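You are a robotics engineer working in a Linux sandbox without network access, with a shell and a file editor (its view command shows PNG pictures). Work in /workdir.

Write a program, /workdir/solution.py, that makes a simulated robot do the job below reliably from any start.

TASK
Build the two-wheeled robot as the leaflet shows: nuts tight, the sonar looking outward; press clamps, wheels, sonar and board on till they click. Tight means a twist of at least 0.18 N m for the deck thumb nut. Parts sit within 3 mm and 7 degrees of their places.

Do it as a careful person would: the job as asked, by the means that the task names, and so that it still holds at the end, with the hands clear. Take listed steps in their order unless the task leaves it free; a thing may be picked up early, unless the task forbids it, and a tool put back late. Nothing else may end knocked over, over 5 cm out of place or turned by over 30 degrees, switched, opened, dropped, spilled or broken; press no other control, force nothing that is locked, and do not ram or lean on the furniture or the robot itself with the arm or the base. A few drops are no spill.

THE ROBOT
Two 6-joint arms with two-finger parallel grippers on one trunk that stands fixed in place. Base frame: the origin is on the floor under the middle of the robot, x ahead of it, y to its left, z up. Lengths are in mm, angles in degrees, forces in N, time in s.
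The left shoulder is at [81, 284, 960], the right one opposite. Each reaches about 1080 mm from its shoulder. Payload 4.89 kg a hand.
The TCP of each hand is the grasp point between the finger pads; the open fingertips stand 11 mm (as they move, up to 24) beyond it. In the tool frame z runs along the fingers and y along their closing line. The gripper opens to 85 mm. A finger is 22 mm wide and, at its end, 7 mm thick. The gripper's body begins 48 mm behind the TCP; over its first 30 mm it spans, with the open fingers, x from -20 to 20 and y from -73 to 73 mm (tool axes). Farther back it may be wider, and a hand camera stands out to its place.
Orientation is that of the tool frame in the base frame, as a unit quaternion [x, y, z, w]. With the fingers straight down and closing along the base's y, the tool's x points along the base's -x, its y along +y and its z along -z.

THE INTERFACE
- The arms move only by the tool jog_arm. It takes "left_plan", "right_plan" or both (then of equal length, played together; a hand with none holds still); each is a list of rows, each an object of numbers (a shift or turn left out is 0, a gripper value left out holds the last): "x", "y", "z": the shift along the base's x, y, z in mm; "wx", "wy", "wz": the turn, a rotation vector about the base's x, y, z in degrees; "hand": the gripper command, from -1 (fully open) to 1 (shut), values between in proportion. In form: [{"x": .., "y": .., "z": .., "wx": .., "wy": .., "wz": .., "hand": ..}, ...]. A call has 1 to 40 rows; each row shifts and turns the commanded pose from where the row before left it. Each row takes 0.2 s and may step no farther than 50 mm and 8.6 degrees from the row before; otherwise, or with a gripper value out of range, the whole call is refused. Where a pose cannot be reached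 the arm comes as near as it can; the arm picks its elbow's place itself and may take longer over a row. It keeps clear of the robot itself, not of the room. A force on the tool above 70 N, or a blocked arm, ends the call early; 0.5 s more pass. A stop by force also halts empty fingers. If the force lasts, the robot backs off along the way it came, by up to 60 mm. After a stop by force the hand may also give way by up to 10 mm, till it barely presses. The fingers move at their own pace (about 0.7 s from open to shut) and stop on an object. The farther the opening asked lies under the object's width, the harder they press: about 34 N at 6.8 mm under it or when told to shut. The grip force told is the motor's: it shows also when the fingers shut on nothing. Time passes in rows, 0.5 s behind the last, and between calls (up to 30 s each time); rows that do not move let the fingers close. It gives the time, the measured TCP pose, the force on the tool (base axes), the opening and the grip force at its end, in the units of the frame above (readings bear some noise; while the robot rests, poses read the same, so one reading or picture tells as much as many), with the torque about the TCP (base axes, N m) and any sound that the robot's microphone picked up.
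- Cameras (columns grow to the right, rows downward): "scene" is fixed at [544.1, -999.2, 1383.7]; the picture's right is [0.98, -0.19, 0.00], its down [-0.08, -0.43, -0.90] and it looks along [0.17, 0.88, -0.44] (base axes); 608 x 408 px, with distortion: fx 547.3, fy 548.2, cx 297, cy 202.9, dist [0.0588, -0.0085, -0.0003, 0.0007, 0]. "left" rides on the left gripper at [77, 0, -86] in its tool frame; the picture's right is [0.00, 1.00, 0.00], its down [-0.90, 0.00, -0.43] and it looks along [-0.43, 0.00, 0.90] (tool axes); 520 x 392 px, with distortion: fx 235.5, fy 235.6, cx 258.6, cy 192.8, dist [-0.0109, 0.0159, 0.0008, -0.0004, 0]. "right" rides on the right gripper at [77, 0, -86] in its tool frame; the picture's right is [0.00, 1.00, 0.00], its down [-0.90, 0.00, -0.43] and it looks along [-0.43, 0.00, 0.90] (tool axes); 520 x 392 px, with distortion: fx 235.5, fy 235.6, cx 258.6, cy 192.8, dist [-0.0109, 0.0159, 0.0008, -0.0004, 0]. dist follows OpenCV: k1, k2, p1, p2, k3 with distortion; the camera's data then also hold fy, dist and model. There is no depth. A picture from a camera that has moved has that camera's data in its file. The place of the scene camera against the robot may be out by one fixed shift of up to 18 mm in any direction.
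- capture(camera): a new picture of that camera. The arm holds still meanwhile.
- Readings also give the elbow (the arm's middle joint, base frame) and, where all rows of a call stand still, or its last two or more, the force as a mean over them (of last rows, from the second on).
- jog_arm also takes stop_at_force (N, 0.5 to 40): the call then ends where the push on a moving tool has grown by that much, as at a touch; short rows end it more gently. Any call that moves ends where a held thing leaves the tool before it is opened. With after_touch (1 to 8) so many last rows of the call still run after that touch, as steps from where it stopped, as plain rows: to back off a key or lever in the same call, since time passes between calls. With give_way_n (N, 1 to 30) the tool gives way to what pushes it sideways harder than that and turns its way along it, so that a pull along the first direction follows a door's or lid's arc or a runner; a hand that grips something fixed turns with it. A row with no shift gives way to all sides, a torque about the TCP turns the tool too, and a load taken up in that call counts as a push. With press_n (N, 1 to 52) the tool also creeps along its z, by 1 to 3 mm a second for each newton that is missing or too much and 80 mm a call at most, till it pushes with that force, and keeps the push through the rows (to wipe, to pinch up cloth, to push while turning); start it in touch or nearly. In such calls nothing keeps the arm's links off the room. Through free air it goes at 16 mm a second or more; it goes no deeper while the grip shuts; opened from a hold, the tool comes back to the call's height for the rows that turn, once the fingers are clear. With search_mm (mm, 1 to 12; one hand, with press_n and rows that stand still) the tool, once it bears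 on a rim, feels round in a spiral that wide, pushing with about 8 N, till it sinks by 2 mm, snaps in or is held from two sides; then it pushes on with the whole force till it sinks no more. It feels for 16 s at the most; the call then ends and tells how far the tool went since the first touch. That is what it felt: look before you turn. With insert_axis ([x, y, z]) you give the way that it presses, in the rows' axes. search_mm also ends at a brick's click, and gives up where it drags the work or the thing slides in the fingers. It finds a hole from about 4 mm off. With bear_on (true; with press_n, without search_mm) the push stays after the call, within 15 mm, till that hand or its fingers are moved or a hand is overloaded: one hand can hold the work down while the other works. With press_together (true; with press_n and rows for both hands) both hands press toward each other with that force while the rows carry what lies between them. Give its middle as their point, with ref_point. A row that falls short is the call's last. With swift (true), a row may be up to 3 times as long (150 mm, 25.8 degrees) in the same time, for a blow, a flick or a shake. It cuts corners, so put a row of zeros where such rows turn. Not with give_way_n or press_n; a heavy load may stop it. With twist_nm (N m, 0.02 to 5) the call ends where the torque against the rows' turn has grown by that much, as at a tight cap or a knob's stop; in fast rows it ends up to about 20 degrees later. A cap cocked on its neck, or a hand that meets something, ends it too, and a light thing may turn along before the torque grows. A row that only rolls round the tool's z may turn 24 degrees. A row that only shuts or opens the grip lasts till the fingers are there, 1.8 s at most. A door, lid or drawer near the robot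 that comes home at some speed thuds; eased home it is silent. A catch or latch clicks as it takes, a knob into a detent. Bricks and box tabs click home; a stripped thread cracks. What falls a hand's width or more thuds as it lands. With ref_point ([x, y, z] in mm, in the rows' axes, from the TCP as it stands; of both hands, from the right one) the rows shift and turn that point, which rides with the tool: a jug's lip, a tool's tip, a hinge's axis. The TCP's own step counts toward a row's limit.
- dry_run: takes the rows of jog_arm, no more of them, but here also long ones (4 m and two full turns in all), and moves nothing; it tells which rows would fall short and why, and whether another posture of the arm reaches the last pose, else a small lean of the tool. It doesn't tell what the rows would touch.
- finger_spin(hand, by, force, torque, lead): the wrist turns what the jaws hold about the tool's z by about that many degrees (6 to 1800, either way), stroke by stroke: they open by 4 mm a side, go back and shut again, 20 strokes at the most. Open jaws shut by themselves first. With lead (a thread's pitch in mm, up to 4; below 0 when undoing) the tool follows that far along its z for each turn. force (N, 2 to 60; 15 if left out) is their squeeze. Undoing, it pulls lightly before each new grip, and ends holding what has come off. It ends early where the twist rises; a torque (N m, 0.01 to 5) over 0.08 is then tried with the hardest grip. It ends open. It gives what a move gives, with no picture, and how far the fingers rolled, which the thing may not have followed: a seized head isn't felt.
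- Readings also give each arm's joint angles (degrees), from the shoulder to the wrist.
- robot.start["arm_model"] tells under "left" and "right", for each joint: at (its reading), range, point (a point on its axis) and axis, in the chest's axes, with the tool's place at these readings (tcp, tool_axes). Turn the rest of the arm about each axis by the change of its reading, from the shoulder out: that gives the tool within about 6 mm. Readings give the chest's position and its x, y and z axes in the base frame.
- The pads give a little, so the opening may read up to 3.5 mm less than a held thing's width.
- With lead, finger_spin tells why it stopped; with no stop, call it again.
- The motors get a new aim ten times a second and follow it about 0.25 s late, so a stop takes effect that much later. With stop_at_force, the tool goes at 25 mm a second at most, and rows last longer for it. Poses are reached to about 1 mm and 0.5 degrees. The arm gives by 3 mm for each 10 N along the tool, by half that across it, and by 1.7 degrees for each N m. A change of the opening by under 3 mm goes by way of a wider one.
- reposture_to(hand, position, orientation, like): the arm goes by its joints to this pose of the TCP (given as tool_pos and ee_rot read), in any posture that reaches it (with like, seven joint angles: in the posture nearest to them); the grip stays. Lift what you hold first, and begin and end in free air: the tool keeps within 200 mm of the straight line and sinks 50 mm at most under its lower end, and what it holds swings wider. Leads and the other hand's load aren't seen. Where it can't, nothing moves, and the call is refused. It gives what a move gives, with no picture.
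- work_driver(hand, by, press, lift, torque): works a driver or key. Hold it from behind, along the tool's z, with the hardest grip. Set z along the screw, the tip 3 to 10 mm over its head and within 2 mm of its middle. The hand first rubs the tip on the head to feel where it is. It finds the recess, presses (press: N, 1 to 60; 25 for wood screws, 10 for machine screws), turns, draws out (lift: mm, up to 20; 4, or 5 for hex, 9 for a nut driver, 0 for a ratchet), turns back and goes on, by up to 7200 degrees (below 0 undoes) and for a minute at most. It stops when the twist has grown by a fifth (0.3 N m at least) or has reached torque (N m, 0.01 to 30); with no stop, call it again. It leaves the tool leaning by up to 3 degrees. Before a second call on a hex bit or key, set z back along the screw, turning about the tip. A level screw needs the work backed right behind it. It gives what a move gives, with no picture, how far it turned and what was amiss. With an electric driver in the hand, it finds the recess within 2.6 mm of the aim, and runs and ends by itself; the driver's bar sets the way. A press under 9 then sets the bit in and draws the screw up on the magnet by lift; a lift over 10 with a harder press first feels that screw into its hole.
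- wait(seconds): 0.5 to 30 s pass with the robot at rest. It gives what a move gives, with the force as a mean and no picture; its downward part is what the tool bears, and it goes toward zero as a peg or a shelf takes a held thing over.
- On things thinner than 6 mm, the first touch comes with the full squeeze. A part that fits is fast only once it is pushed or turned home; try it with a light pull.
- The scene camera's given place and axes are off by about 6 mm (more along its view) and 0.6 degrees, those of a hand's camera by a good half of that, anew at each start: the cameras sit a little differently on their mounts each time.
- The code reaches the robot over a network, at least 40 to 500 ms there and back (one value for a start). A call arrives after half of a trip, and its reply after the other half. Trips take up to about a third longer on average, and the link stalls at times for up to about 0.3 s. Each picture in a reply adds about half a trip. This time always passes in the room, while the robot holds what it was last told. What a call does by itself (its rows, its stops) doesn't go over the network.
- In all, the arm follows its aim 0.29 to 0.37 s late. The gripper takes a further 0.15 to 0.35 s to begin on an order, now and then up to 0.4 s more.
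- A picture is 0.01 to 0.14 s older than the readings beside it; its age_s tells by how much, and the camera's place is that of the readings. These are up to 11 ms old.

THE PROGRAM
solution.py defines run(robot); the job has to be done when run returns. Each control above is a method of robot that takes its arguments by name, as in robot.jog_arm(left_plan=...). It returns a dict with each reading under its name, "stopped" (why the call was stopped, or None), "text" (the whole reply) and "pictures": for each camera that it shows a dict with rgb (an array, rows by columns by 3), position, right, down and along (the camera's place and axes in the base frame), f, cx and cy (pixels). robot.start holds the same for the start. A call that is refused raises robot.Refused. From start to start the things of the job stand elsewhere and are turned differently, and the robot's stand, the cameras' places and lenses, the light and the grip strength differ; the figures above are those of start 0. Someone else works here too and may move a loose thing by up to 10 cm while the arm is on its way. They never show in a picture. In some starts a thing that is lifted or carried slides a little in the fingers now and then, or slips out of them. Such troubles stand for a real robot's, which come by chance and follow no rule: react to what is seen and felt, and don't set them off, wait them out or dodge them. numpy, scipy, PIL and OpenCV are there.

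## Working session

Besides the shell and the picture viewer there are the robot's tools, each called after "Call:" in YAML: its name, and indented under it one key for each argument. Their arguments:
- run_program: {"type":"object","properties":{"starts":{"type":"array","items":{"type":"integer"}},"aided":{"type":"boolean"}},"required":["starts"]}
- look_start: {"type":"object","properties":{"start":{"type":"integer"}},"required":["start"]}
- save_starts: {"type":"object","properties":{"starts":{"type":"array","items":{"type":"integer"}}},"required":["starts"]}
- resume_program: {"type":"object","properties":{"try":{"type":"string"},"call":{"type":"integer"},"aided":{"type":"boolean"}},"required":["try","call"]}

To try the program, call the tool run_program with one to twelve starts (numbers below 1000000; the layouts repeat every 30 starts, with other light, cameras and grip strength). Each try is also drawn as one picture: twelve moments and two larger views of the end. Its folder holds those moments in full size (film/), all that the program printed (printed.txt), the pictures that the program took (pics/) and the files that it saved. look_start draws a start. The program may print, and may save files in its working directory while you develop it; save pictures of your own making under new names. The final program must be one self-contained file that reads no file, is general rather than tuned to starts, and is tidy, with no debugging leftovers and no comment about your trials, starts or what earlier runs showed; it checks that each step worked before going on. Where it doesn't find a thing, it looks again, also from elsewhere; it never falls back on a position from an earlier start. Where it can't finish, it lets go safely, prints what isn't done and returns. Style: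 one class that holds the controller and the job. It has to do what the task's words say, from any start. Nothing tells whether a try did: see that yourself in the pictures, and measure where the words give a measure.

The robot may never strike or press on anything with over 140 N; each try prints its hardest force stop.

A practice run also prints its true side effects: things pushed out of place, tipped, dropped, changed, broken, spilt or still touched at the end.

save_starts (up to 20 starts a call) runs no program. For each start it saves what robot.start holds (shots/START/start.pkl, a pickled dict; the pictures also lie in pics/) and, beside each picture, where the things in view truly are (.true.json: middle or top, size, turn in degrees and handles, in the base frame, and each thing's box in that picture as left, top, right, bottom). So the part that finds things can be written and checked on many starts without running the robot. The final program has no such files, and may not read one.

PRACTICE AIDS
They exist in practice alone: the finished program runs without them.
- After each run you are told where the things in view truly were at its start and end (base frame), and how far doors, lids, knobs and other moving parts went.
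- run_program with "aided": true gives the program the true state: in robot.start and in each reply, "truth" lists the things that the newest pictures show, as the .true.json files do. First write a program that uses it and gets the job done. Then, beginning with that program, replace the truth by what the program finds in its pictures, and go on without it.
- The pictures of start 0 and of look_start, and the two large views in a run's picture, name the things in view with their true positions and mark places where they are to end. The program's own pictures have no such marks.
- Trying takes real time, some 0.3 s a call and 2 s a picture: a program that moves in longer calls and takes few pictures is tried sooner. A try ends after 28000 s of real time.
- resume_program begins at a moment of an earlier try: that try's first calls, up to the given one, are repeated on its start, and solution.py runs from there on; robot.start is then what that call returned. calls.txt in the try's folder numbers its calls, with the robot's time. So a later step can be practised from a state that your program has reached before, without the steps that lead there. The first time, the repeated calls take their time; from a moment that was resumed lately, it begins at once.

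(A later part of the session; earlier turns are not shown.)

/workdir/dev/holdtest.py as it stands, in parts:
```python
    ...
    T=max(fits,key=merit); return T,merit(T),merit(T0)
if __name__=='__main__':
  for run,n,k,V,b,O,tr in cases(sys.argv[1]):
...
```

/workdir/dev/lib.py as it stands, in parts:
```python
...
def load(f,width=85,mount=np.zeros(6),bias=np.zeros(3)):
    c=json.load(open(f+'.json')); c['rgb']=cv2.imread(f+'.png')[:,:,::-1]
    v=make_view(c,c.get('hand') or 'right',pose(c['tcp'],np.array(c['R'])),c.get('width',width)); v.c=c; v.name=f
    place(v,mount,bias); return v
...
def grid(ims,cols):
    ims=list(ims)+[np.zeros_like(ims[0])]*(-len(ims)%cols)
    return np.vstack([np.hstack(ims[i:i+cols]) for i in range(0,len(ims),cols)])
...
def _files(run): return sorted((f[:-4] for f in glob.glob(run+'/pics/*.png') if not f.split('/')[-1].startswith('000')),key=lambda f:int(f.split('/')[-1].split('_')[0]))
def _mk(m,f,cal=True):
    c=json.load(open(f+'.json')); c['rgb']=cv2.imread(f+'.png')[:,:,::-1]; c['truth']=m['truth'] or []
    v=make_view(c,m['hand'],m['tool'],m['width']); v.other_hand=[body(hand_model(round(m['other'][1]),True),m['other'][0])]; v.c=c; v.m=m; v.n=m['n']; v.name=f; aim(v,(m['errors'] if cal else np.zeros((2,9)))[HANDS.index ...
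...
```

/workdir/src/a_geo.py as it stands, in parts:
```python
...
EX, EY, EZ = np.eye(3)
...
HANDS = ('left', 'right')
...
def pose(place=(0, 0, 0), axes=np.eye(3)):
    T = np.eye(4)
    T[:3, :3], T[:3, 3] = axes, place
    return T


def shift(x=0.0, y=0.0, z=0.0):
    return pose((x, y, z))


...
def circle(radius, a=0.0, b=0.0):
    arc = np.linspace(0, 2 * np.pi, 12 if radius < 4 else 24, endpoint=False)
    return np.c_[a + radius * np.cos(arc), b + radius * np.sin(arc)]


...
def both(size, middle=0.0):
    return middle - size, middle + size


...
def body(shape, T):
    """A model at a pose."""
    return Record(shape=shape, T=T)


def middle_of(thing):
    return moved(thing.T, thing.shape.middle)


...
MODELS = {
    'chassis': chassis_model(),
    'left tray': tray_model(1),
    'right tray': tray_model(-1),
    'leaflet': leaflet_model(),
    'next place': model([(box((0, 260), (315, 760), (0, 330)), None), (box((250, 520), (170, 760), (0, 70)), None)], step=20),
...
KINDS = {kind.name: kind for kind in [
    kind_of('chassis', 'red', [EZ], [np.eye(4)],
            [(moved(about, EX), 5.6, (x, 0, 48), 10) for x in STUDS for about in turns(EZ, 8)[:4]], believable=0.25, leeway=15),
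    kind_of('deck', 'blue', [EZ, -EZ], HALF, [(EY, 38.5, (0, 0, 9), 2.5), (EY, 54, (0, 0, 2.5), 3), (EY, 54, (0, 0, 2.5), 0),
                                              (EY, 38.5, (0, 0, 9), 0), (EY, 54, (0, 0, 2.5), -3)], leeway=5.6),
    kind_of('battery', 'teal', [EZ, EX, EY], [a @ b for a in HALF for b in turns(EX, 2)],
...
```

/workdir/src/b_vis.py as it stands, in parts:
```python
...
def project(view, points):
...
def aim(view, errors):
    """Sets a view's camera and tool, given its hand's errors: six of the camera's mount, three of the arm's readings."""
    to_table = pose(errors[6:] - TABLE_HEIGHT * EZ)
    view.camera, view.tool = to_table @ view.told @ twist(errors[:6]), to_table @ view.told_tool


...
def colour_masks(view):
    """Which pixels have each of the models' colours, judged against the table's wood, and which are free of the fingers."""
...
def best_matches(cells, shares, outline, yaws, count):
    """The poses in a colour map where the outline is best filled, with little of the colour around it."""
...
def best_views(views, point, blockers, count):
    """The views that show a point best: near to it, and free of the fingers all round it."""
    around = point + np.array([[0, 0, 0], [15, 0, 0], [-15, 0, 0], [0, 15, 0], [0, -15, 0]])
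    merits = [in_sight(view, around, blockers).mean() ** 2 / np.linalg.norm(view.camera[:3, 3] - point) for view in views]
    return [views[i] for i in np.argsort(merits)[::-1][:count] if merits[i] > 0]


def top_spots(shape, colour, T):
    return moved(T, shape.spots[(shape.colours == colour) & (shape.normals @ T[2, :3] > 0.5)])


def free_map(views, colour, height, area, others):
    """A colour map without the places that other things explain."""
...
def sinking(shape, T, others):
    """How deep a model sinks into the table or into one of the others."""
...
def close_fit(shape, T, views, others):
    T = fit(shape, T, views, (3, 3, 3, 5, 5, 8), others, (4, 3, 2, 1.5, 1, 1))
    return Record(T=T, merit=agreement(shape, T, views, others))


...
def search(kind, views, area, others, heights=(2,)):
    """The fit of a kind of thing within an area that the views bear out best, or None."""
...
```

```bash
cd /workdir && cat dev/lib.py dev/mkset.py dev/hook.py dev/nuttest.py dev/mk.sh dev/ed.py dev/sum.py; nproc; ls dev/set runs | head -100
```

```text
import sys,json,glob,pickle,time
exec(''.join(open(f).read() for f in sorted(glob.glob('/workdir/src/[a-c]_*.py'))))
def load(f,width=85,mount=np.zeros(6),bias=np.zeros(3)):
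    c=json.load(open(f+'.json')); c['rgb']=cv2.imread(f+'.png')[:,:,::-1]
    v=make_view(c,c.get('hand') or 'right',pose(c['tcp'],np.array(c['R'])),c.get('width',width)); v.c=c; v.name=f
    place(v,mount,bias); return v
def place(v,mount,bias):
    S=pose(bias-EZ*TABLE_HEIGHT); v.camera=S@v.told@twist(mount); v.tool=S@v.told_tool
def overlay(v,items,sc=3,crop=None,fingers=False,block=()):
    im=cv2.resize((v.rgb[:,:,::-1]*255).astype(np.uint8),None,fx=sc,fy=sc,interpolation=cv2.INTER_CUBIC); U=[]
    for k,b0 in enumerate(items):
        sh,T=b0.shape,b0.T
        i,sil=visible_edges(v,sh,T,[b for j,b in enumerate(items) if j!=k]+list(block)); uv=project(v,moved(T,sh.points[i])); U.append(project(v,moved(T,sh.middle[None])))
        for p,q in zip((uv+.5)*sc-.5,sil): cv2.circle(im,(int(round(p[0])),int(round(p[1]))),1 if sc>1.5 else 0,(0,255,0) if q else (255,255,0),-1)
    if fingers:
        for V,_ in v.fingers.solids:
            cv2.polylines(im,[cv2.convexHull(((project(v,moved(v.tool,V))+.5)*sc).astype(np.int32))],True,(255,0,255),1)
    if crop:
        c=U[0][0]; im=cv2.getRectSubPix(im,(int(crop[0]*sc),int(crop[1]*sc)),(int(c[0]*sc),int(c[1]*sc)))
    return im
def grid(ims,cols):
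    ims=list(ims)+[np.zeros_like(ims[0])]*(-len(ims)%cols)
    return np.vstack([np.hstack(ims[i:i+cols]) for i in range(0,len(ims),cols)])
def show(T): return T[:3,3].round(2).tolist(),Rotation.from_matrix(T[:3,:3]).as_euler('xyz',degrees=True).round(1).tolist()
KIND={'chassis':'chassis','motor':'motor','pillar':'pillar','pack':'battery','deck':'deck','clamp':'clamp','wheel':'wheel','nut':'nut','board':'board','head':'sonar','tray':'tray','leaflet':'leaflet'}
def truths(views):
    th={}
    for v in views:
        for t in v.c.get('truth',[]):
            k=KIND.get(t['name'].split()[-1]); 
            if k: th[(k,tuple(t['centre']))]=t
    return [(k,t) for (k,_),t in th.items()]
def survey(run):
    V=[]
    for f in sorted(glob.glob(f'{run}/[sc][lr]*.png')):
        v=load(f[:-4]); v.hand='left' if f.split('/')[-1][1]=='l' else 'right'; v.survey=f.split('/')[-1][0]=='s'; V.append(v)
    return V
def from_truth(k,t):
    c=np.array(t['centre'])-[0,0,740]; y=t['yaw']
    if k=='tray': k='left tray' if 'first' in t['name'] else 'right tray'; return k,shift(*c[:2])@turn(EZ,y+90)
    R={'chassis':turn(EZ,y-90),'deck':turn(EZ,y+90),'board':turn(EZ,y+90),'clamp':turn(EZ,y+90),'battery':turn(EZ,y+90),'sonar':turn(EZ,y-90)@turn(EY,90),'leaflet':turn(EZ,y+90)}.get(k,np.eye(4))
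    return k,pose(c)@R@pose(-MODELS[k].middle)

def _files(run): return sorted((f[:-4] for f in glob.glob(run+'/pics/*.png') if not f.split('/')[-1].startswith('000')),key=lambda f:int(f.split('/')[-1].split('_')[0]))
def _mk(m,f,cal=True):
    c=json.load(open(f+'.json')); c['rgb']=cv2.imread(f+'.png')[:,:,::-1]; c['truth']=m['truth'] or []
    v=make_view(c,m['hand'],m['tool'],m['width']); v.other_hand=[body(hand_model(round(m['other'][1]),True),m['other'][0])]; v.c=c; v.m=m; v.n=m['n']; v.name=f; aim(v,(m['errors'] if cal else np.zeros((2,9)))[HANDS.index(v.hand)]); return v
def runviews(run,cal=True,count=None):
    L=pickle.load(open(run+'/log.pkl','rb'))['views']; F=_files(run); assert len(L)==len(F),(len(L),len(F))
    return [_mk(m,f,cal) for m,f in list(zip(L,F))[:count]]
def oneview(run,n):
    L=pickle.load(open(run+'/log.pkl','rb'))['views']; F=_files(run)
    return _mk(*min(zip(L,F),key=lambda p:abs(p[0]['n']-n)))
def known(v): return [body(MODELS[k],T) for k,T,_ in v.m['things']]
# builds the survey test set: one entry per start, with calibrated views, fixtures, chassis and truth
exec(open('/workdir/dev/lib.py').read())
import os
os.makedirs('/workdir/dev/set',exist_ok=True)
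for run in sorted(glob.glob('/workdir/runs/0*'),reverse=True):
    s=run.split('start')[1]; out=f'/workdir/dev/set/{s}.pkl'
    if os.path.exists(out) or not os.path.exists(run+'/log.pkl'): continue
    try:
        L=pickle.load(open(run+'/log.pkl','rb'))['views']; F=_files(run); assert len(L)==len(F) and len(L)>20 and L[-1]['errors'].any() and L[0]['truth']
        for m in L: m.setdefault('other',(shift(0,0,900),85))
    except Exception as e: continue
    E=L[-1]['errors']; V=[_mk(m,f) for m,f in zip(L[:16],F[:16])]
    for v in V: aim(v,E[HANDS.index(v.hand)])
    T=find_trays(V,((400,1100),(-640,600))); mid=(T[0].T[:3,3]+T[1].T[:3,3])/2; lf=find_leaflet(V,mid)
    tr=truths(V); k,C=from_truth(*[(k,t) for k,t in tr if k=='chassis'][0]); C=flat_fit(MODELS[k],C,best_views(V,C[:3,3],[],5)).T
    pickle.dump(dict(run=run,E=E,fix=[('left tray',T[0].T),('right tray',T[1].T),('next place',pose(T[0].T[:3,3])),('leaflet',lf.T),('chassis',C)],mid=mid,truth=tr),open(out,'wb')); print(s,end=' ',flush=True)


# ---- development harness
import pickle, time, traceback
LOG = {'views': [], 'events': []}
_OUT = open('trace.txt', 'w')
def _p(*a): print(*a, file=_OUT, flush=True)
def _s(T): return '[%.1f %.1f %.1f|%.1f %.1f %.1f]' % (*T[:3, 3], *Rotation.from_matrix(T[:3, :3]).as_euler('xyz', degrees=True))
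def _d(T): return '[%.2f %.2f %.2f|%.1f %.1f %.1f]' % (*T[:3, 3], *rotation_vector(T))
_NAMES = {'battery': 'pack', 'sonar': 'head'}
_search = search
def search(kind, views, *a):
    t = time.process_time(); f = _search(kind, views, *a); _p('  search', kind.name, len(views), f and ('%.2f' % f.merit, _s(f.T)), '%.0fs' % (time.process_time() - t)); return f
import warnings; warnings.simplefilter('ignore')
class Dev(Builder):
    n = 0; truth = {}
    def call(self, control, **a):
        self.n += 1; r = None
        try:
            r = Builder.call(self, control, **a); return r
        finally:
            R = self.readings
            if R.get('stopped') and (control != 'jog_arm' or 'force' not in R['stopped'] or 'stop_at_force' not in a): _p('   #%d stopped' % self.n, R['stopped'][:200], R.get('fingers rolled', ''))
            if r and r.get('heard'): _p('   #%d heard' % self.n, r['heard'])
    def look(self, hand):
        v = Builder.look(self, hand); v.n = self.n
        LOG['views'].append(dict(n=self.n, hand=hand, tool=v.told_tool, width=self.width(hand), errors=self.errors.copy(), truth=self.readings.get('truth'),
            things=[(next(k for k, m in MODELS.items() if m is t.shape), t.T.copy(), getattr(t, 'seat', None) is not None) for t in self.others()],
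            load=self.load and (self.load.part.kind.name, self.load.hold.copy()), other=(self.tool(other_hand(hand)), self.width(other_hand(hand)))))
        return v
    def tr(self, part):
        m = middle_of(part); L = [np.array(t['centre']) - (0, 0, 740) - m for t in self.readings.get('truth') or [] if t['name'].endswith(_NAMES.get(part.kind.name, part.kind.name))]
        return 'truth%s' % min(L, key=np.linalg.norm).round(1).tolist() if L else ''
    def survey(self):
        Builder.survey(self); _p('t%.0f survey' % self.readings['t'], self.errors.round(1).tolist(), self.middle.round())
        for p in self.parts: _p('   ', p.kind.name, _s(p.T))
    def refine(self, part, views):
        T = part.T; ok = Builder.refine(self, part, views)
        if part is not self.chassis: _p('  #%d refine' % self.n, part.kind.name, ok, _s(part.T), 'd%.1f' % distance(T, part.T), ['%.2f' % agreement(part.shape, part.T, [v], self.others(part)) for v in views], self.tr(part))
        return ok
    def follow_chassis(self, views):
        T = self.chassis.T; ok = Builder.follow_chassis(self, views)
        _p('  #%d chassis' % self.n, ok, _d(inverse(T) @ self.chassis.T), '%.2f' % agreement(self.chassis.shape, self.chassis.T, views, self.others(self.chassis)), self.tr(self.chassis)); return ok
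    def refine_hold(self, views):
        H = self.load.hold; m = self.load.part.shape.middle; Builder.refine_hold(self, views); G = self.load.hold
        _p('  #%d hold' % self.n, (moved(G, m) - moved(H, m)).round(2).tolist(), rotation_vector(G @ inverse(H)).round(1).tolist(), ['%.2f' % agreement(self.load.part.shape, self.load.part.T, [v], self.others(self.load.part)) for v in views], self.tr(self.load.part))
    def pick(self, part, plan, views):
        lean = lambda T: angle_between(T[:3, 2], -EZ)
        _p('  #%d pick' % self.n, part.kind.name, plan.hand, 'w%.0f g%.1f cost%.1f lean %.0f>%.0f roll %.0f>%.0f open %.0f>%.0f' % (plan.grip.width, plan.grip.cost, plan.cost, lean(plan.pick.T), lean(plan.put.T), roll_of(plan.hand, plan.pick.T), roll_of(plan.hand, plan.put.T), plan.pick.opening, plan.put.opening))
        r = Builder.pick(self, part, plan, views)
        if r and part is self.chassis: _p('  weight', self.readings[plan.hand + '_ft_force'])
        return r
    def put_down(self, target):
        _p('  #%d put' % self.n, _s(target)); Builder.put_down(self, target)
    def feel(self, hand, goal, *a):
        r = Builder.feel(self, hand, goal, *a)
        if self.readings['stopped'] or self.load: _p('  #%d feel %.1f' % (self.n, r), (self.tool(hand) - goal)[:3, 3].round(1).tolist(), self.readings[hand + '_ft_force'], self.readings[hand + '_wrist_torque'], bool(self.readings['stopped']), self.width(hand))
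        return r
    def press(self, hand, way):
        n = self.n; T = self.tool(hand); r = Builder.press(self, hand, way); _p('  #%d press' % self.n, r, self.n - n, '%.1f' % distance(T, self.tool(hand)), self.readings[hand + '_ft_force']); return r
    def steady(self, hand, *a):
        Builder.steady(self, hand, *a); _p('  #%d steady' % self.n, hand, _s(inverse(self.chassis.T) @ self.tool(hand)), self.readings[hand + '_ft_force'])
    def stop_steadying(self):
        if self.holder: _p('  #%d unsteady' % self.n, self.readings[self.holder + '_ft_force'])
        Builder.stop_steadying(self)
    def persist(self, action, *a):
        def wrapped(*a):
            _p('t%.0f #%d' % (self.readings['t'], self.n), action.__name__, a[0].kind.name if a else '')
            try: return action(*a)
            except Setback as e: _p('  #%d SETBACK' % self.n, e); raise
        if STOP and (a[0].kind.name if a else action.__name__) == STOP: raise Setback('stop')
        return Builder.persist(self, wrapped, *a)
def run(robot):
    t0 = time.time(); d = Dev(robot)
    try: d.build()
    except Exception: _p(traceback.format_exc()); print(traceback.format_exc()[-600:])
    _p('end t%.0f calls %d pics %d real %.0f cpu %.0f' % (d.readings['t'], d.n, len(LOG['views']), time.time() - t0, time.process_time()))
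    pickle.dump(LOG, open('log.pkl', 'wb'))

class Nut(Dev):
    def __init__(s,r):
        Dev.__init__(s,r); s.steps=[x for x in s.steps if x.kind.name in ('pillar','deck','nut')]; s.k=0; s.sp=0
    def state(s,tag,hand):
        o=other_hand(hand); R=s.readings; tr=s.robot.capture(camera=o).get('truth') or []
        _p('   ',tag,'t%.0f'%R['t'],'roll %.0f w%.0f'%(roll_of(hand,s.tool(hand)),s.width(hand)),s.tool(hand)[:3,3].round(1).tolist(),R[hand+'_ft_force'],R[hand+'_wrist_torque'],'| H',s.tool(o)[:3,3].round(1).tolist(),R[o+'_ft_force'],[(t['centre'],t['yaw']) for t in tr if 'chassis' in t['name']])
    def call(s,control,**a):
        if control!='finger_spin': return Dev.call(s,control,**a)
        hand=a['hand']; s.sp+=1
        if s.sp<3:
            r=Dev.call(s,control,**a); s.state('spin',hand); return r
        s.sp=0; s.k+=1
        if s.k==1:
            r=Dev.call(s,control,**a); s.state('A',hand); _p(r['text'][-400:]); return r
        s.set_opening(hand,-5); s.state('grip',hand)
        for i in range(12):
            r=Dev.call(s,'jog_arm',**{hand+'_plan':[{'wz':-3,'z':-0.008}]*5+[{}]*2},twist_nm=0.3); s.state('B%d'%i,hand)
            if r['stopped']: break
        s.aims[hand]=s.tool(hand); r['stopped']='torque asked'; return r
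Dev0=Dev
def run(robot):
    d=Nut(robot)
    try: d.build()
    except Exception: _p(traceback.format_exc()); print(traceback.format_exc()[-600:])
    _p('end'); pickle.dump(LOG, open('log.pkl', 'wb'))
#!/bin/bash
# mk.sh [STOP|final]
cd /workdir
if [ "$1" = final ]; then cat src/[a-d]_*.py > solution.py; else (cat src/[a-d]_*.py dev/hook.py; echo "STOP = '$1'") > solution.py; fi
python -c "import ast;ast.parse(open('solution.py').read())"; wc -l solution.py
def sub(f,a,b):
    f='/workdir/'+f; s=open(f).read(); assert s.count(a)==1,(f,a,s.count(a)); open(f,'w').write(s.replace(a,b))
def between(f,a,b,new):
    f='/workdir/'+f; s=open(f).read(); i=s.index(a); j=s.index(b,i); open(f,'w').write(s[:i]+new+s[j:])
A,B,C,D='src/a_geo.py','src/b_vis.py','src/c_plan.py','src/d_job.py'
import sys,glob,re
for run in sorted(glob.glob('/workdir/runs/*'+sys.argv[1]+'*')):
    out=[]
    for l in open(run+'/trace.txt'):
        w=l.split()
        if 'do_step' in l or l.strip().endswith('prepare'): out.append('| %s%s'%(w[-1][:4],w[1]))
        elif 'SETBACK' in l: out.append('!!'+' '.join(w[2:])[:34].replace('the ','')+w[0])
        elif ' pick ' in l:
            m=re.search(r'lean (\d+)>(\d+)',l); out.append('P'+w[3][0]+(':'+w[2][:3] if not any(w[2][:4] in o for o in [x for x in out if x[0]=='|'][-1:]) else '')+('' if max(int(m[1]),int(m[2]))<6 else '%s>%s'%(m[1],m[2]))+('' if w[5]=='g0.0' else w[5]))
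        elif ' put ' in l: out.append('put')
        elif ' hold ' in l and not re.search(r'hold \[-?0.0, -?0.0, -?0.0\]',l):
            v=[float(x) for x in re.findall(r'-?\d+\.\d+',l)]; d=sum(x*x for x in v[:3])**.5; r=sum(x*x for x in v[3:6])**.5
            if d>1.2 or r>3: out.append('h%.0f/%.0f'%(d,r))
        elif ' feel ' in l: out.append('%.0f'%(float(w[2])-2))
        elif ' press ' in l: out.append('pr'+w[2][0])
        elif 'heard' in l: out.append(w[-1].upper())
        elif ' steady ' in l: out.append('st')
        elif 'search' in l and out: out.append('s'+('-' if 'None' in l else re.search(r"'0(\.\d\d)",l)[1]))
        elif 'stopped' in l: out.append('['+' '.join(w[2:])[:60]+']')
        elif l.startswith('end'): out.append('|'+l.strip())
        elif 'Error' in l: out.append(l.strip())
    s=' '.join(out); s=re.sub(r'((?:\| \w{3,4})#\d+ [^|]*!![^|#]*#\d+ )(?:\| \w{3,4}#\d+ [^|]*!![^|#]*#\d+ ){3,}',r'\1(…) ',s) if len(sys.argv)<3 else s
    print(run.split('/')[-1],s)
2
dev/set:
1020.pkl
1021.pkl
1022.pkl
1024.pkl
1026.pkl
1027.pkl
1028.pkl
1029.pkl
1030.pkl
1031.pkl
1032.pkl
1033.pkl
1034.pkl
1035.pkl
1036.pkl
1037.pkl

runs:
002_start1
004_start1
005_start4
007_start271
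008_start271
009_start1020
009_start1021
009_start1022
009_start1023
009_start1024
009_start1025
009_start1026
009_start1027
009_start1028
009_start1029
010_start1026
011_start1026
012_start1026
013_start1026
014_start1026
015_start1026
016_start1026
017_start1021
018_start1021
019_start1020
019_start1021
019_start1022
019_start1023
020_start1021
020_start1022
021_start1024
021_start1027
021_start1028
021_start1029
022_start1021
022_start1022
022_start1026
022_start1029
023_start1021
023_start1022
023_start1026
023_start1029
024_start1029
025_start1029
026_start1029
027_start1030
027_start1031
027_start1032
027_start1033
027_start1034
027_start1035
027_start1036
027_start1037
028_start1031
028_start1032
028_start1035
028_start1037
```

```bash
cd /workdir && cat > dev/evalset.py <<'EOF'
# offline survey evaluation: evalset.py [starts]
exec(open('/workdir/dev/lib.py').read())
import os
def loadset(s):
    d=pickle.load(open(f'/workdir/dev/set/{s}.pkl','rb')); L=pickle.load(open(d['run']+'/log.pkl','rb'))['views']; F=_files(d['run'])
    for m in L: m.setdefault('other',(shift(0,0,900),85))
    V=[_mk(m,f) for m,f in zip(L[:16],F[:16])]
    for v in V: aim(v,d['E'][HANDS.index(v.hand)])
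    return d,V,[body(MODELS[k],T) for k,T in d['fix']]
def run1(s):
    d,V,fix=loadset(s); mid=d['mid']; area=((mid[0]-220,mid[0]+300),both(520,mid[1])); parts=[]; out=[]; t0=time.process_time()
    left=[(k,np.array(t['centre'])-(0,0,740)) for k,t in d['truth'] if k in KINDS and k!='chassis']
    for kind in list(KINDS.values())[1:]:
        for _ in range(kind.count):
            f=search(kind,V,area,fix+parts)
            if not f: out.append(kind.name[:4]+':NONE'); continue
            b=body(kind.shape,f.T); b.merit=f.merit; sk=sinking(kind.shape,f.T,fix+parts); parts.append(b); m=middle_of(b)
            c=sorted([(np.linalg.norm(p-m),i) for i,(k,p) in enumerate(left) if k==kind.name])
            if c and c[0][0]<8: left.pop(c[0][1]); out.append('%s %.2f'%(kind.name[:4],f.merit)+(' e%.0f'%c[0][0] if c[0][0]>2.5 else '')+(' s%.1f'%sk if sk>1.5 else ''))
            else: out.append('%s %.2f FALSE%s s%.1f'%(kind.name[:4],f.merit,m.round().tolist(),sk))
    print(s,'%.0fs'%(time.process_time()-t0),'; '.join(out),'MISSED',[(k,p.round().tolist()) for k,p in left],flush=True)
if __name__=='__main__':
    for s in sys.argv[1:]: run1(s)
EOF
S=($(ls dev/set | sed 's/.pkl//')); export OMP_NUM_THREADS=1; (python dev/evalset.py ${S[@]:0:8} > /tmp/e1.txt 2>&1 & python dev/evalset.py ${S[@]:8} > /tmp/e2.txt 2>&1; wait); cat /tmp/e1.txt /tmp/e2.txt
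```

```text
1020 47s deck 0.75 s2.5; batt 0.73; boar 0.74; sona 0.79; whee 0.80 s2.2; whee 0.78 s2.4; moto 0.70; moto 0.67; clam 0.73; clam 0.72; nut 0.67; nut 0.64; pill 0.66; pill 0.47 FALSE[986.0, -101.0, 17.0] s-0.9 MISSED [('pillar', [830.0, -162.0, 20.0])]
1021 39s deck 0.86; batt 0.80; boar 0.74; sona 0.79; whee 0.79 s2.2; whee 0.81 s2.2; moto 0.76; moto 0.76; clam 0.75; clam 0.78; nut 0.78; nut 0.70; pill 0.69; pill 0.65 FALSE[571.0, 142.0, 8.0] s2.7 MISSED [('pillar', [774.0, 314.0, 16.0])]
1022 32s deck 0.84 s2.4; batt 0.76; boar 0.69; sona 0.84; whee 0.83 s2.5; whee 0.82 s2.4; moto 0.73; moto 0.69; clam 0.76; clam 0.72; nut 0.66; nut 0.64; pill 0.79; pill 0.75 MISSED []
1024 20s deck 0.85 s2.2; batt 0.76; boar 0.75; sona 0.80; whee 0.80 s2.2; whee 0.79 s2.0; moto 0.70; moto 0.74; clam 0.78; clam 0.73; nut 0.69; nut 0.67; pill 0.76; pill 0.76 MISSED []
1026 38s deck 0.80 s2.2; batt 0.77; boar 0.73 s1.5; sona 0.68; whee 0.82 s2.4; whee 0.78 s2.4; moto 0.68; moto 0.74; clam 0.76; clam 0.76; nut 0.69; nut 0.74; pill 0.64; pill 0.64 FALSE[571.0, -314.0, 7.0] s3.6 MISSED [('pillar', [541.0, -432.0, 16.0])]
1027 26s deck 0.91 s2.3; batt 0.83; boar 0.69; sona 0.75; whee 0.79 s2.4; whee 0.87 s2.1; moto 0.75; moto 0.80; clam 0.76; clam 0.73; nut 0.70; nut 0.75; pill 0.74; pill 0.76 MISSED []
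1028 28s deck 0.84 s2.4; batt 0.77; boar 0.79; sona 0.81; whee 0.86 s2.3; whee 0.77 s2.4; moto 0.78; moto 0.74; clam 0.78; clam 0.71; nut 0.68; nut 0.64; pill 0.75; pill 0.78 MISSED []
1029 26s deck 0.83 s2.5; batt 0.78; boar 0.67; sona 0.80; whee 0.82 s2.3; whee 0.84 s2.2; moto 0.67; moto 0.68; clam 0.76; clam 0.75; nut 0.77; nut 0.73; pill 0.67; pill 0.67 MISSED []
1030 41s deck 0.69 e7 s2.4; batt 0.81; boar 0.63; sona 0.73; whee 0.87 s2.5; whee 0.84 s2.2; moto 0.67; moto 0.76; clam 0.81; clam 0.78; nut 0.70; nut 0.70; pill 0.73; pill 0.69 FALSE[724.0, 228.0, 6.0] s3.4 MISSED [('pillar', [828.0, 443.0, 16.0])]
1031 21s deck 0.79 s2.5; batt 0.73; boar 0.76; sona 0.87; whee 0.82 s2.1; whee 0.81 s2.1; moto 0.73; moto 0.75; clam 0.77; clam 0.74; nut 0.77; nut 0.73; pill 0.67; pill 0.75 MISSED []
1032 155s deck 0.77 s2.5; batt 0.69; boar 0.70; sona 0.76; whee 0.78 s2.3; whee 0.69 s2.4; moto 0.62; moto 0.58; clam 0.64; clam 0.63; nut 0.69; nut 0.72; pill 0.62; pill:NONE MISSED [('pillar', [653.0, 312.0, 16.0])]
1033 20s deck 0.87; batt 0.81; boar 0.73; sona 0.83; whee 0.85 s2.5; whee 0.82 s2.3; moto 0.72; moto 0.79; clam 0.74; clam 0.76; nut 0.78; nut 0.73; pill 0.77; pill 0.78 s2.8 MISSED []
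1034 20s deck 0.90; batt 0.81; boar 0.75; sona 0.82 s2.4; whee 0.85 s2.2; whee 0.85 s2.4; moto 0.74; moto 0.77; clam 0.79; clam 0.76; nut 0.76; nut 0.70; pill 0.79; pill 0.77 MISSED []
1035 108s deck 0.72 s2.5; batt 0.68; boar 0.67; sona 0.60 FALSE[652.0, 80.0, 5.0] s3.9; whee 0.72 s2.4; whee 0.68 s2.4; moto 0.68; moto 0.63; clam 0.67; clam 0.71; nut 0.64; nut 0.57; pill 0.73; pill 0.67 MISSED [('sonar', [635.0, -235.0, 7.0])]
1036 39s deck 0.86 s2.2; batt 0.79; boar 0.75; sona 0.83; whee 0.79 s2.4; whee 0.77 s2.5; moto 0.76; moto 0.64; clam 0.69; clam 0.74; nut 0.72; nut 0.73; pill 0.72; pill 0.73 MISSED []
1037 108s deck 0.80 s2.4; batt 0.74; boar 0.66; sona 0.78; whee 0.72 s2.4; whee 0.76 s2.2; moto 0.63; moto 0.57; clam 0.70; clam 0.64 FALSE[817.0, -41.0, 13.0] s1.5; nut 0.81; nut 0.53; pill 0.68; pill 0.48 FALSE[578.0, -395.0, 5.0] s3.9 MISSED [('pillar', [669.0, 73.0, 20.0]), ('clamp', [771.0, -196.0, 11.0])]
```

```bash
cd /workdir && cat > dev/crops.py <<'EOF'
exec(open('/workdir/dev/evalset.py').read().split("if __name__")[0])
def crops(s,p,n=5,kind='pillar',mask='white'):
    d,V,fix=loadset(s); p=np.array(p,float); vs=best_views(V,p,fix,n); out=[];ms=[]
    for v in vs:
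        c=project(v,p[None])[0]; im=cv2.getRectSubPix((v.rgb[:,:,::-1]*255).astype(np.uint8),(50,50),tuple(map(float,c))); out.append(cv2.resize(im,None,fx=3,fy=3,interpolation=cv2.INTER_CUBIC))
        m=cv2.getRectSubPix((colour_masks(v)[mask]*255).astype(np.uint8),(50,50),tuple(map(float,c))); ms.append(cv2.cvtColor(cv2.resize(m,None,fx=3,fy=3,interpolation=cv2.INTER_NEAREST),cv2.COLOR_GRAY2BGR))
    out+=[np.zeros_like(out[0])]*(n-len(out)); ms+=[np.zeros_like(out[0])]*(n-len(ms))
    return np.hstack(out+ms[:3])
if __name__=='__main__':
    L=[(1020,[830,-162,20]),(1021,[774,314,16]),(1026,[541,-432,16]),(1030,[828,443,16]),(1032,[653,312,16]),(1037,[669,73,20])]
    cv2.imwrite('/tmp/a.png',np.vstack([crops(*x) for x in L]))
EOF
python dev/crops.py
```

```text
(no output)
```

View /tmp/a.png

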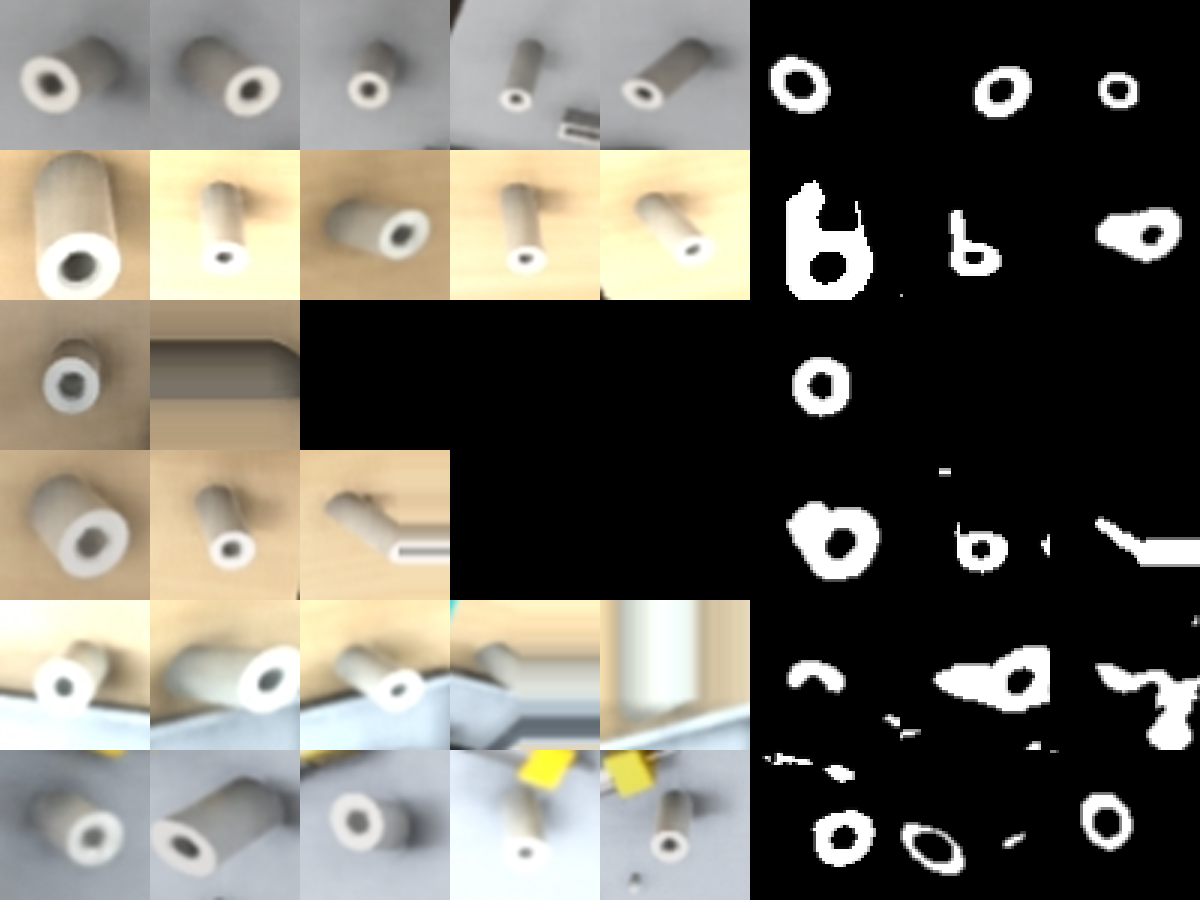

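```bash
cd /workdir && cat > /tmp/t1.py <<'EOF'
exec(open('/workdir/dev/evalset.py').read().split("if __name__")[0])
import os
kind=KINDS['pillar']; ims=[]
for s in sorted(x[:-4] for x in os.listdir('/workdir/dev/set')):
    d,V,fix=loadset(s); mid=d['mid']; area=((mid[0]-220,mid[0]+300),both(520,mid[1]))
    rest=shift(z=2)@kind.rests[0]; top=top_spots(kind.shape,kind.colour,rest)
    cells,shares=free_map(V,'white',np.median(top[:,2]),area,fix)
    P=best_matches(cells,shares,top[:,:2]-top[:,:2].mean(0),[0,15],40); o=[]
    for k,t in d['truth']:
        if k=='pillar':
            p=np.array(t['centre'])-(0,0,740); r=[i for i,T in enumerate(P) if np.linalg.norm(T[:2,3]-p[:2])<6]
            near=best_views(V,p+16*EZ,fix,4); f=close_fit(kind.shape,pose(p),near,fix)
            o.append((p.round().tolist(),r,len(near),'%.2f'%f.merit,'%.1f'%np.linalg.norm(f.T[:3,3]-p)))
    print(s,len(P),o,flush=True)
    if s in('1020','1021','1030','1032','1037','1026'): ims.append((shares*255).astype(np.uint8)[::-1,::-1])
cv2.imwrite('/tmp/a.png',grid([i[:259,:519] for i in ims],2))
EOF
OMP_NUM_THREADS=1 python /tmp/t1.py
```

```text
1020 40 [([636.0, 279.0, 16.0], [0], 4, '0.66', '1.4'), ([830.0, -162.0, 20.0], [9], 4, '0.59', '0.8')]
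1021 40 [([774.0, 314.0, 16.0], [0], 4, '0.64', '0.8'), ([588.0, -461.0, 16.0], [2], 2, '0.66', '0.4')]
1022 40 [([530.0, 379.0, 16.0], [1], 3, '0.75', '0.7'), ([817.0, -275.0, 16.0], [0], 4, '0.79', '0.4')]
1024 40 [([682.0, 269.0, 16.0], [0], 4, '0.76', '1.0'), ([500.0, -229.0, 16.0], [1], 4, '0.75', '0.6')]
1026 40 [([697.0, 186.0, 20.0], [4], 4, '0.63', '0.2'), ([541.0, -432.0, 16.0], [25], 1, '0.76', '0.7')]
1027 40 [([682.0, -46.0, 16.0], [0], 4, '0.75', '0.3'), ([619.0, 23.0, 16.0], [1], 4, '0.76', '0.1')]
1028 40 [([495.0, 156.0, 16.0], [0], 4, '0.75', '1.1'), ([545.0, -68.0, 20.0], [2], 4, '0.77', '0.3')]
1029 40 [([652.0, -140.0, 16.0], [1], 4, '0.67', '0.7'), ([579.0, -64.0, 16.0], [5], 4, '0.67', '0.3')]
1030 40 [([828.0, 443.0, 16.0], [0], 3, '0.65', '1.5'), ([688.0, -259.0, 16.0], [1], 4, '0.73', '0.5')]
1031 40 [([670.0, 261.0, 20.0], [4], 4, '0.67', '1.0'), ([625.0, -193.0, 16.0], [6], 4, '0.74', '0.3')]
1032 40 [([653.0, 312.0, 16.0], [9], 4, '0.53', '0.2'), ([734.0, -398.0, 16.0], [0], 3, '0.62', '0.3')]
1033 40 [([686.0, -44.0, 16.0], [0], 4, '0.78', '0.6'), ([765.0, -454.0, 20.0], [3], 4, '0.70', '0.5')]
1034 40 [([634.0, -85.0, 16.0], [0], 4, '0.83', '0.3'), ([724.0, -25.0, 16.0], [1], 4, '0.77', '0.2')]
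1035 40 [([922.0, -141.0, 16.0], [4], 4, '0.73', '1.1'), ([715.0, -316.0, 20.0], [7], 4, '0.62', '1.2')]
1036 40 [([833.0, 300.0, 20.0], [3], 4, '0.71', '1.0'), ([697.0, -172.0, 20.0], [5], 4, '0.71', '0.2')]
1037 40 [([669.0, 73.0, 20.0], [25], 4, '0.52', '0.5'), ([561.0, -178.0, 16.0], [1], 4, '0.68', '1.2')]
```

View /tmp/a.png

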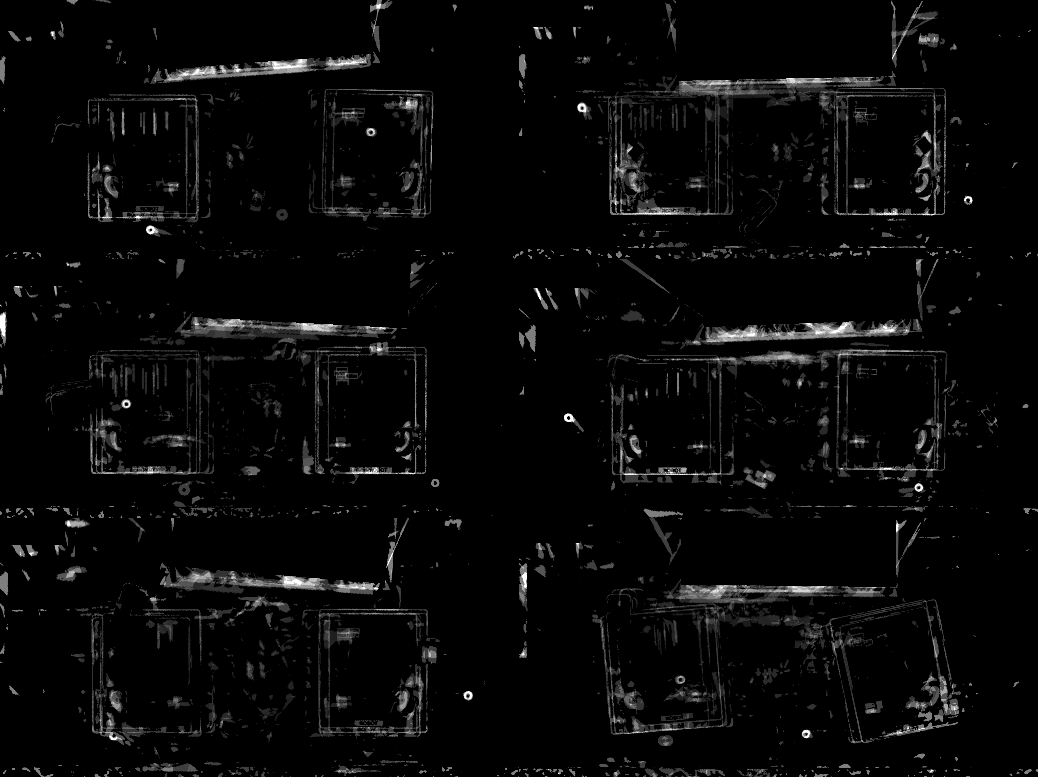

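```bash
cd /workdir && cat > /tmp/t1.py <<'EOF'
exec(open('/workdir/dev/evalset.py').read().split("if __name__")[0])
import os
ims=[]
def addmasks(v):
    m=colour_masks(v); rgb=cv2.GaussianBlur(v.rgb,(0,0),0.7); value=rgb.mean(2)
    # darker than a ring round it, on all sides
    best=0
    for r in (3,5,8):
        k=np.zeros((2*r+3,)*2,np.uint8); cv2.circle(k,(r+1,r+1),r,1,1)
        best=np.maximum(best,cv2.erode(value,k)-value)
    m['bore']=(best>0.08).astype(np.float32)
for s in sorted(x[:-4] for x in os.listdir('/workdir/dev/set')):
    d,V,fix=loadset(s); mid=d['mid']; area=((mid[0]-220,mid[0]+300),both(520,mid[1])); o=[]
    for v in V: addmasks(v)
    for name,z in (('pillar',34),('nut',16)):
        cells,shares=free_map(V,'bore',z,area,fix)
        P=best_matches(cells,shares,circle(3.3),[0],40)
        for k,t in d['truth']:
            if k==name:
                p=np.array(t['centre'])-(0,0,740); r=[i for i,T in enumerate(P) if np.linalg.norm(T[:2,3]-p[:2])<6]
                o.append((name[0],r,len(P)))
        if name=='pillar' and s in('1020','1021','1030','1032','1037','1026'): ims.append((shares*255).astype(np.uint8)[::-1,::-1])
    print(s,o,flush=True)
cv2.imwrite('/tmp/a.png',grid([i[:259,:519] for i in ims],2))
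EOF
OMP_NUM_THREADS=1 python /tmp/t1.py
```

```text
1020 [('p', [0], 7), ('p', [1], 7), ('n', [0], 6), ('n', [1], 6)]
1021 [('p', [1], 9), ('p', [0], 9), ('n', [1], 11), ('n', [0], 11)]
1022 [('p', [1], 6), ('p', [0], 6), ('n', [0], 8), ('n', [1], 8)]
1024 [('p', [1], 8), ('p', [2], 8), ('n', [1], 8), ('n', [3], 8)]
1026 [('p', [0], 10), ('p', [2], 10), ('n', [1], 8), ('n', [0], 8)]
1027 [('p', [0], 10), ('p', [1], 10), ('n', [0], 6), ('n', [2], 6)]
1028 [('p', [0], 11), ('p', [1], 11), ('n', [3], 10), ('n', [1], 10)]
1029 [('p', [2], 10), ('p', [0], 10), ('n', [2], 8), ('n', [0], 8)]
1030 [('p', [0], 15), ('p', [2], 15), ('n', [3], 14), ('n', [0], 14)]
1031 [('p', [2], 8), ('p', [1], 8), ('n', [3], 7), ('n', [2], 7)]
1032 [('p', [0], 14), ('p', [1], 14), ('n', [3], 12), ('n', [1], 12)]
1033 [('p', [2], 10), ('p', [0], 10), ('n', [0], 7), ('n', [2], 7)]
1034 [('p', [1], 9), ('p', [0], 9), ('n', [2], 8), ('n', [3], 8)]
1035 [('p', [1], 10), ('p', [0], 10), ('n', [1], 12), ('n', [2], 12)]
1036 [('p', [3], 9), ('p', [0], 9), ('n', [3], 6), ('n', [2], 6)]
1037 [('p', [0], 11), ('p', [2], 11), ('n', [2], 7), ('n', [3], 7)]
```

View /tmp/a.png

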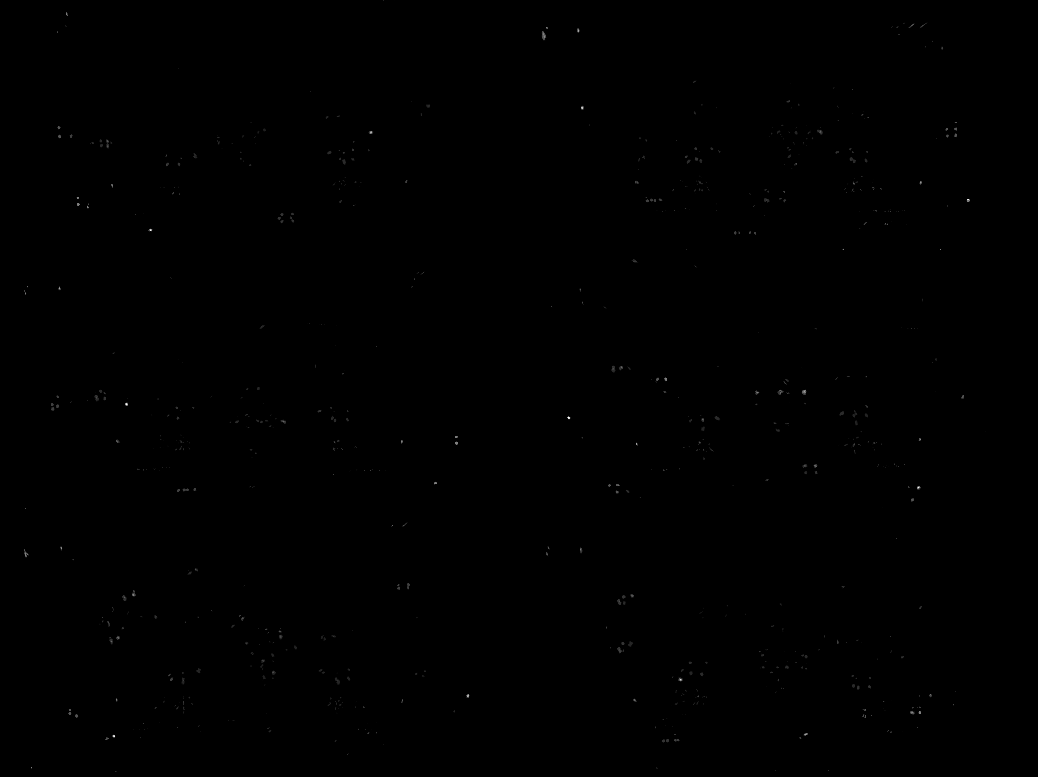

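```bash
cd /workdir && cat > /tmp/t2.py <<'EOF'
exec(open('/workdir/dev/crops.py').read().split("if __name__=='__main__':\n    L")[0])
L=[(1035,[635,-235,7],5,'','blue'),(1035,[652,80,5],5,'','blue'),(1037,[771,-196,11],5,'','black'),(1037,[817,-41,13],5,'','black')]
d,V,fix=loadset(1030); print([t for k,t in d['truth'] if k=='deck'])
d,V,fix=loadset(1037); print([(k,t['centre'],t['yaw'],t['size']) for k,t in d['truth'] if k in ('clamp','chassis','motor')])
d,V,fix=loadset(1035); print([(k,t['centre'],t['yaw'],t['size']) for k,t in d['truth'] if k in ('deck','sonar')])
cv2.imwrite('/tmp/a.png',np.vstack([crops(*x) for x in L]))
EOF
OMP_NUM_THREADS=1 python /tmp/t2.py
```

```text
[{'name': 'top deck', 'centre': [929.0, 303.0, 758.0], 'size': [54.0, 128.0, 12.0], 'yaw': -15.0, 'tilt': 1, 'foot_top_z': [751.0, 765.0]}]
[('chassis', [720.0, -130.0, 770.0], -90.0, [98.0, 158.0, 60.0]), ('motor', [637.0, 59.0, 754.0], -86.0, [20.0, 20.0, 57.0]), ('motor', [617.0, -323.0, 754.0], -72.0, [20.0, 20.0, 57.0]), ('clamp', [818.0, -40.0, 754.0], 79.0, [22.0, 28.0, 29.0]), ('clamp', [771.0, -196.0, 751.0], -147.0, [22.0, 28.0, 29.0])]
[('deck', [647.0, 123.0, 754.0], 19.0, [54.0, 128.0, 12.0]), ('sonar', [635.0, -235.0, 747.0], -69.0, [46.0, 14.0, 35.0])]
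```

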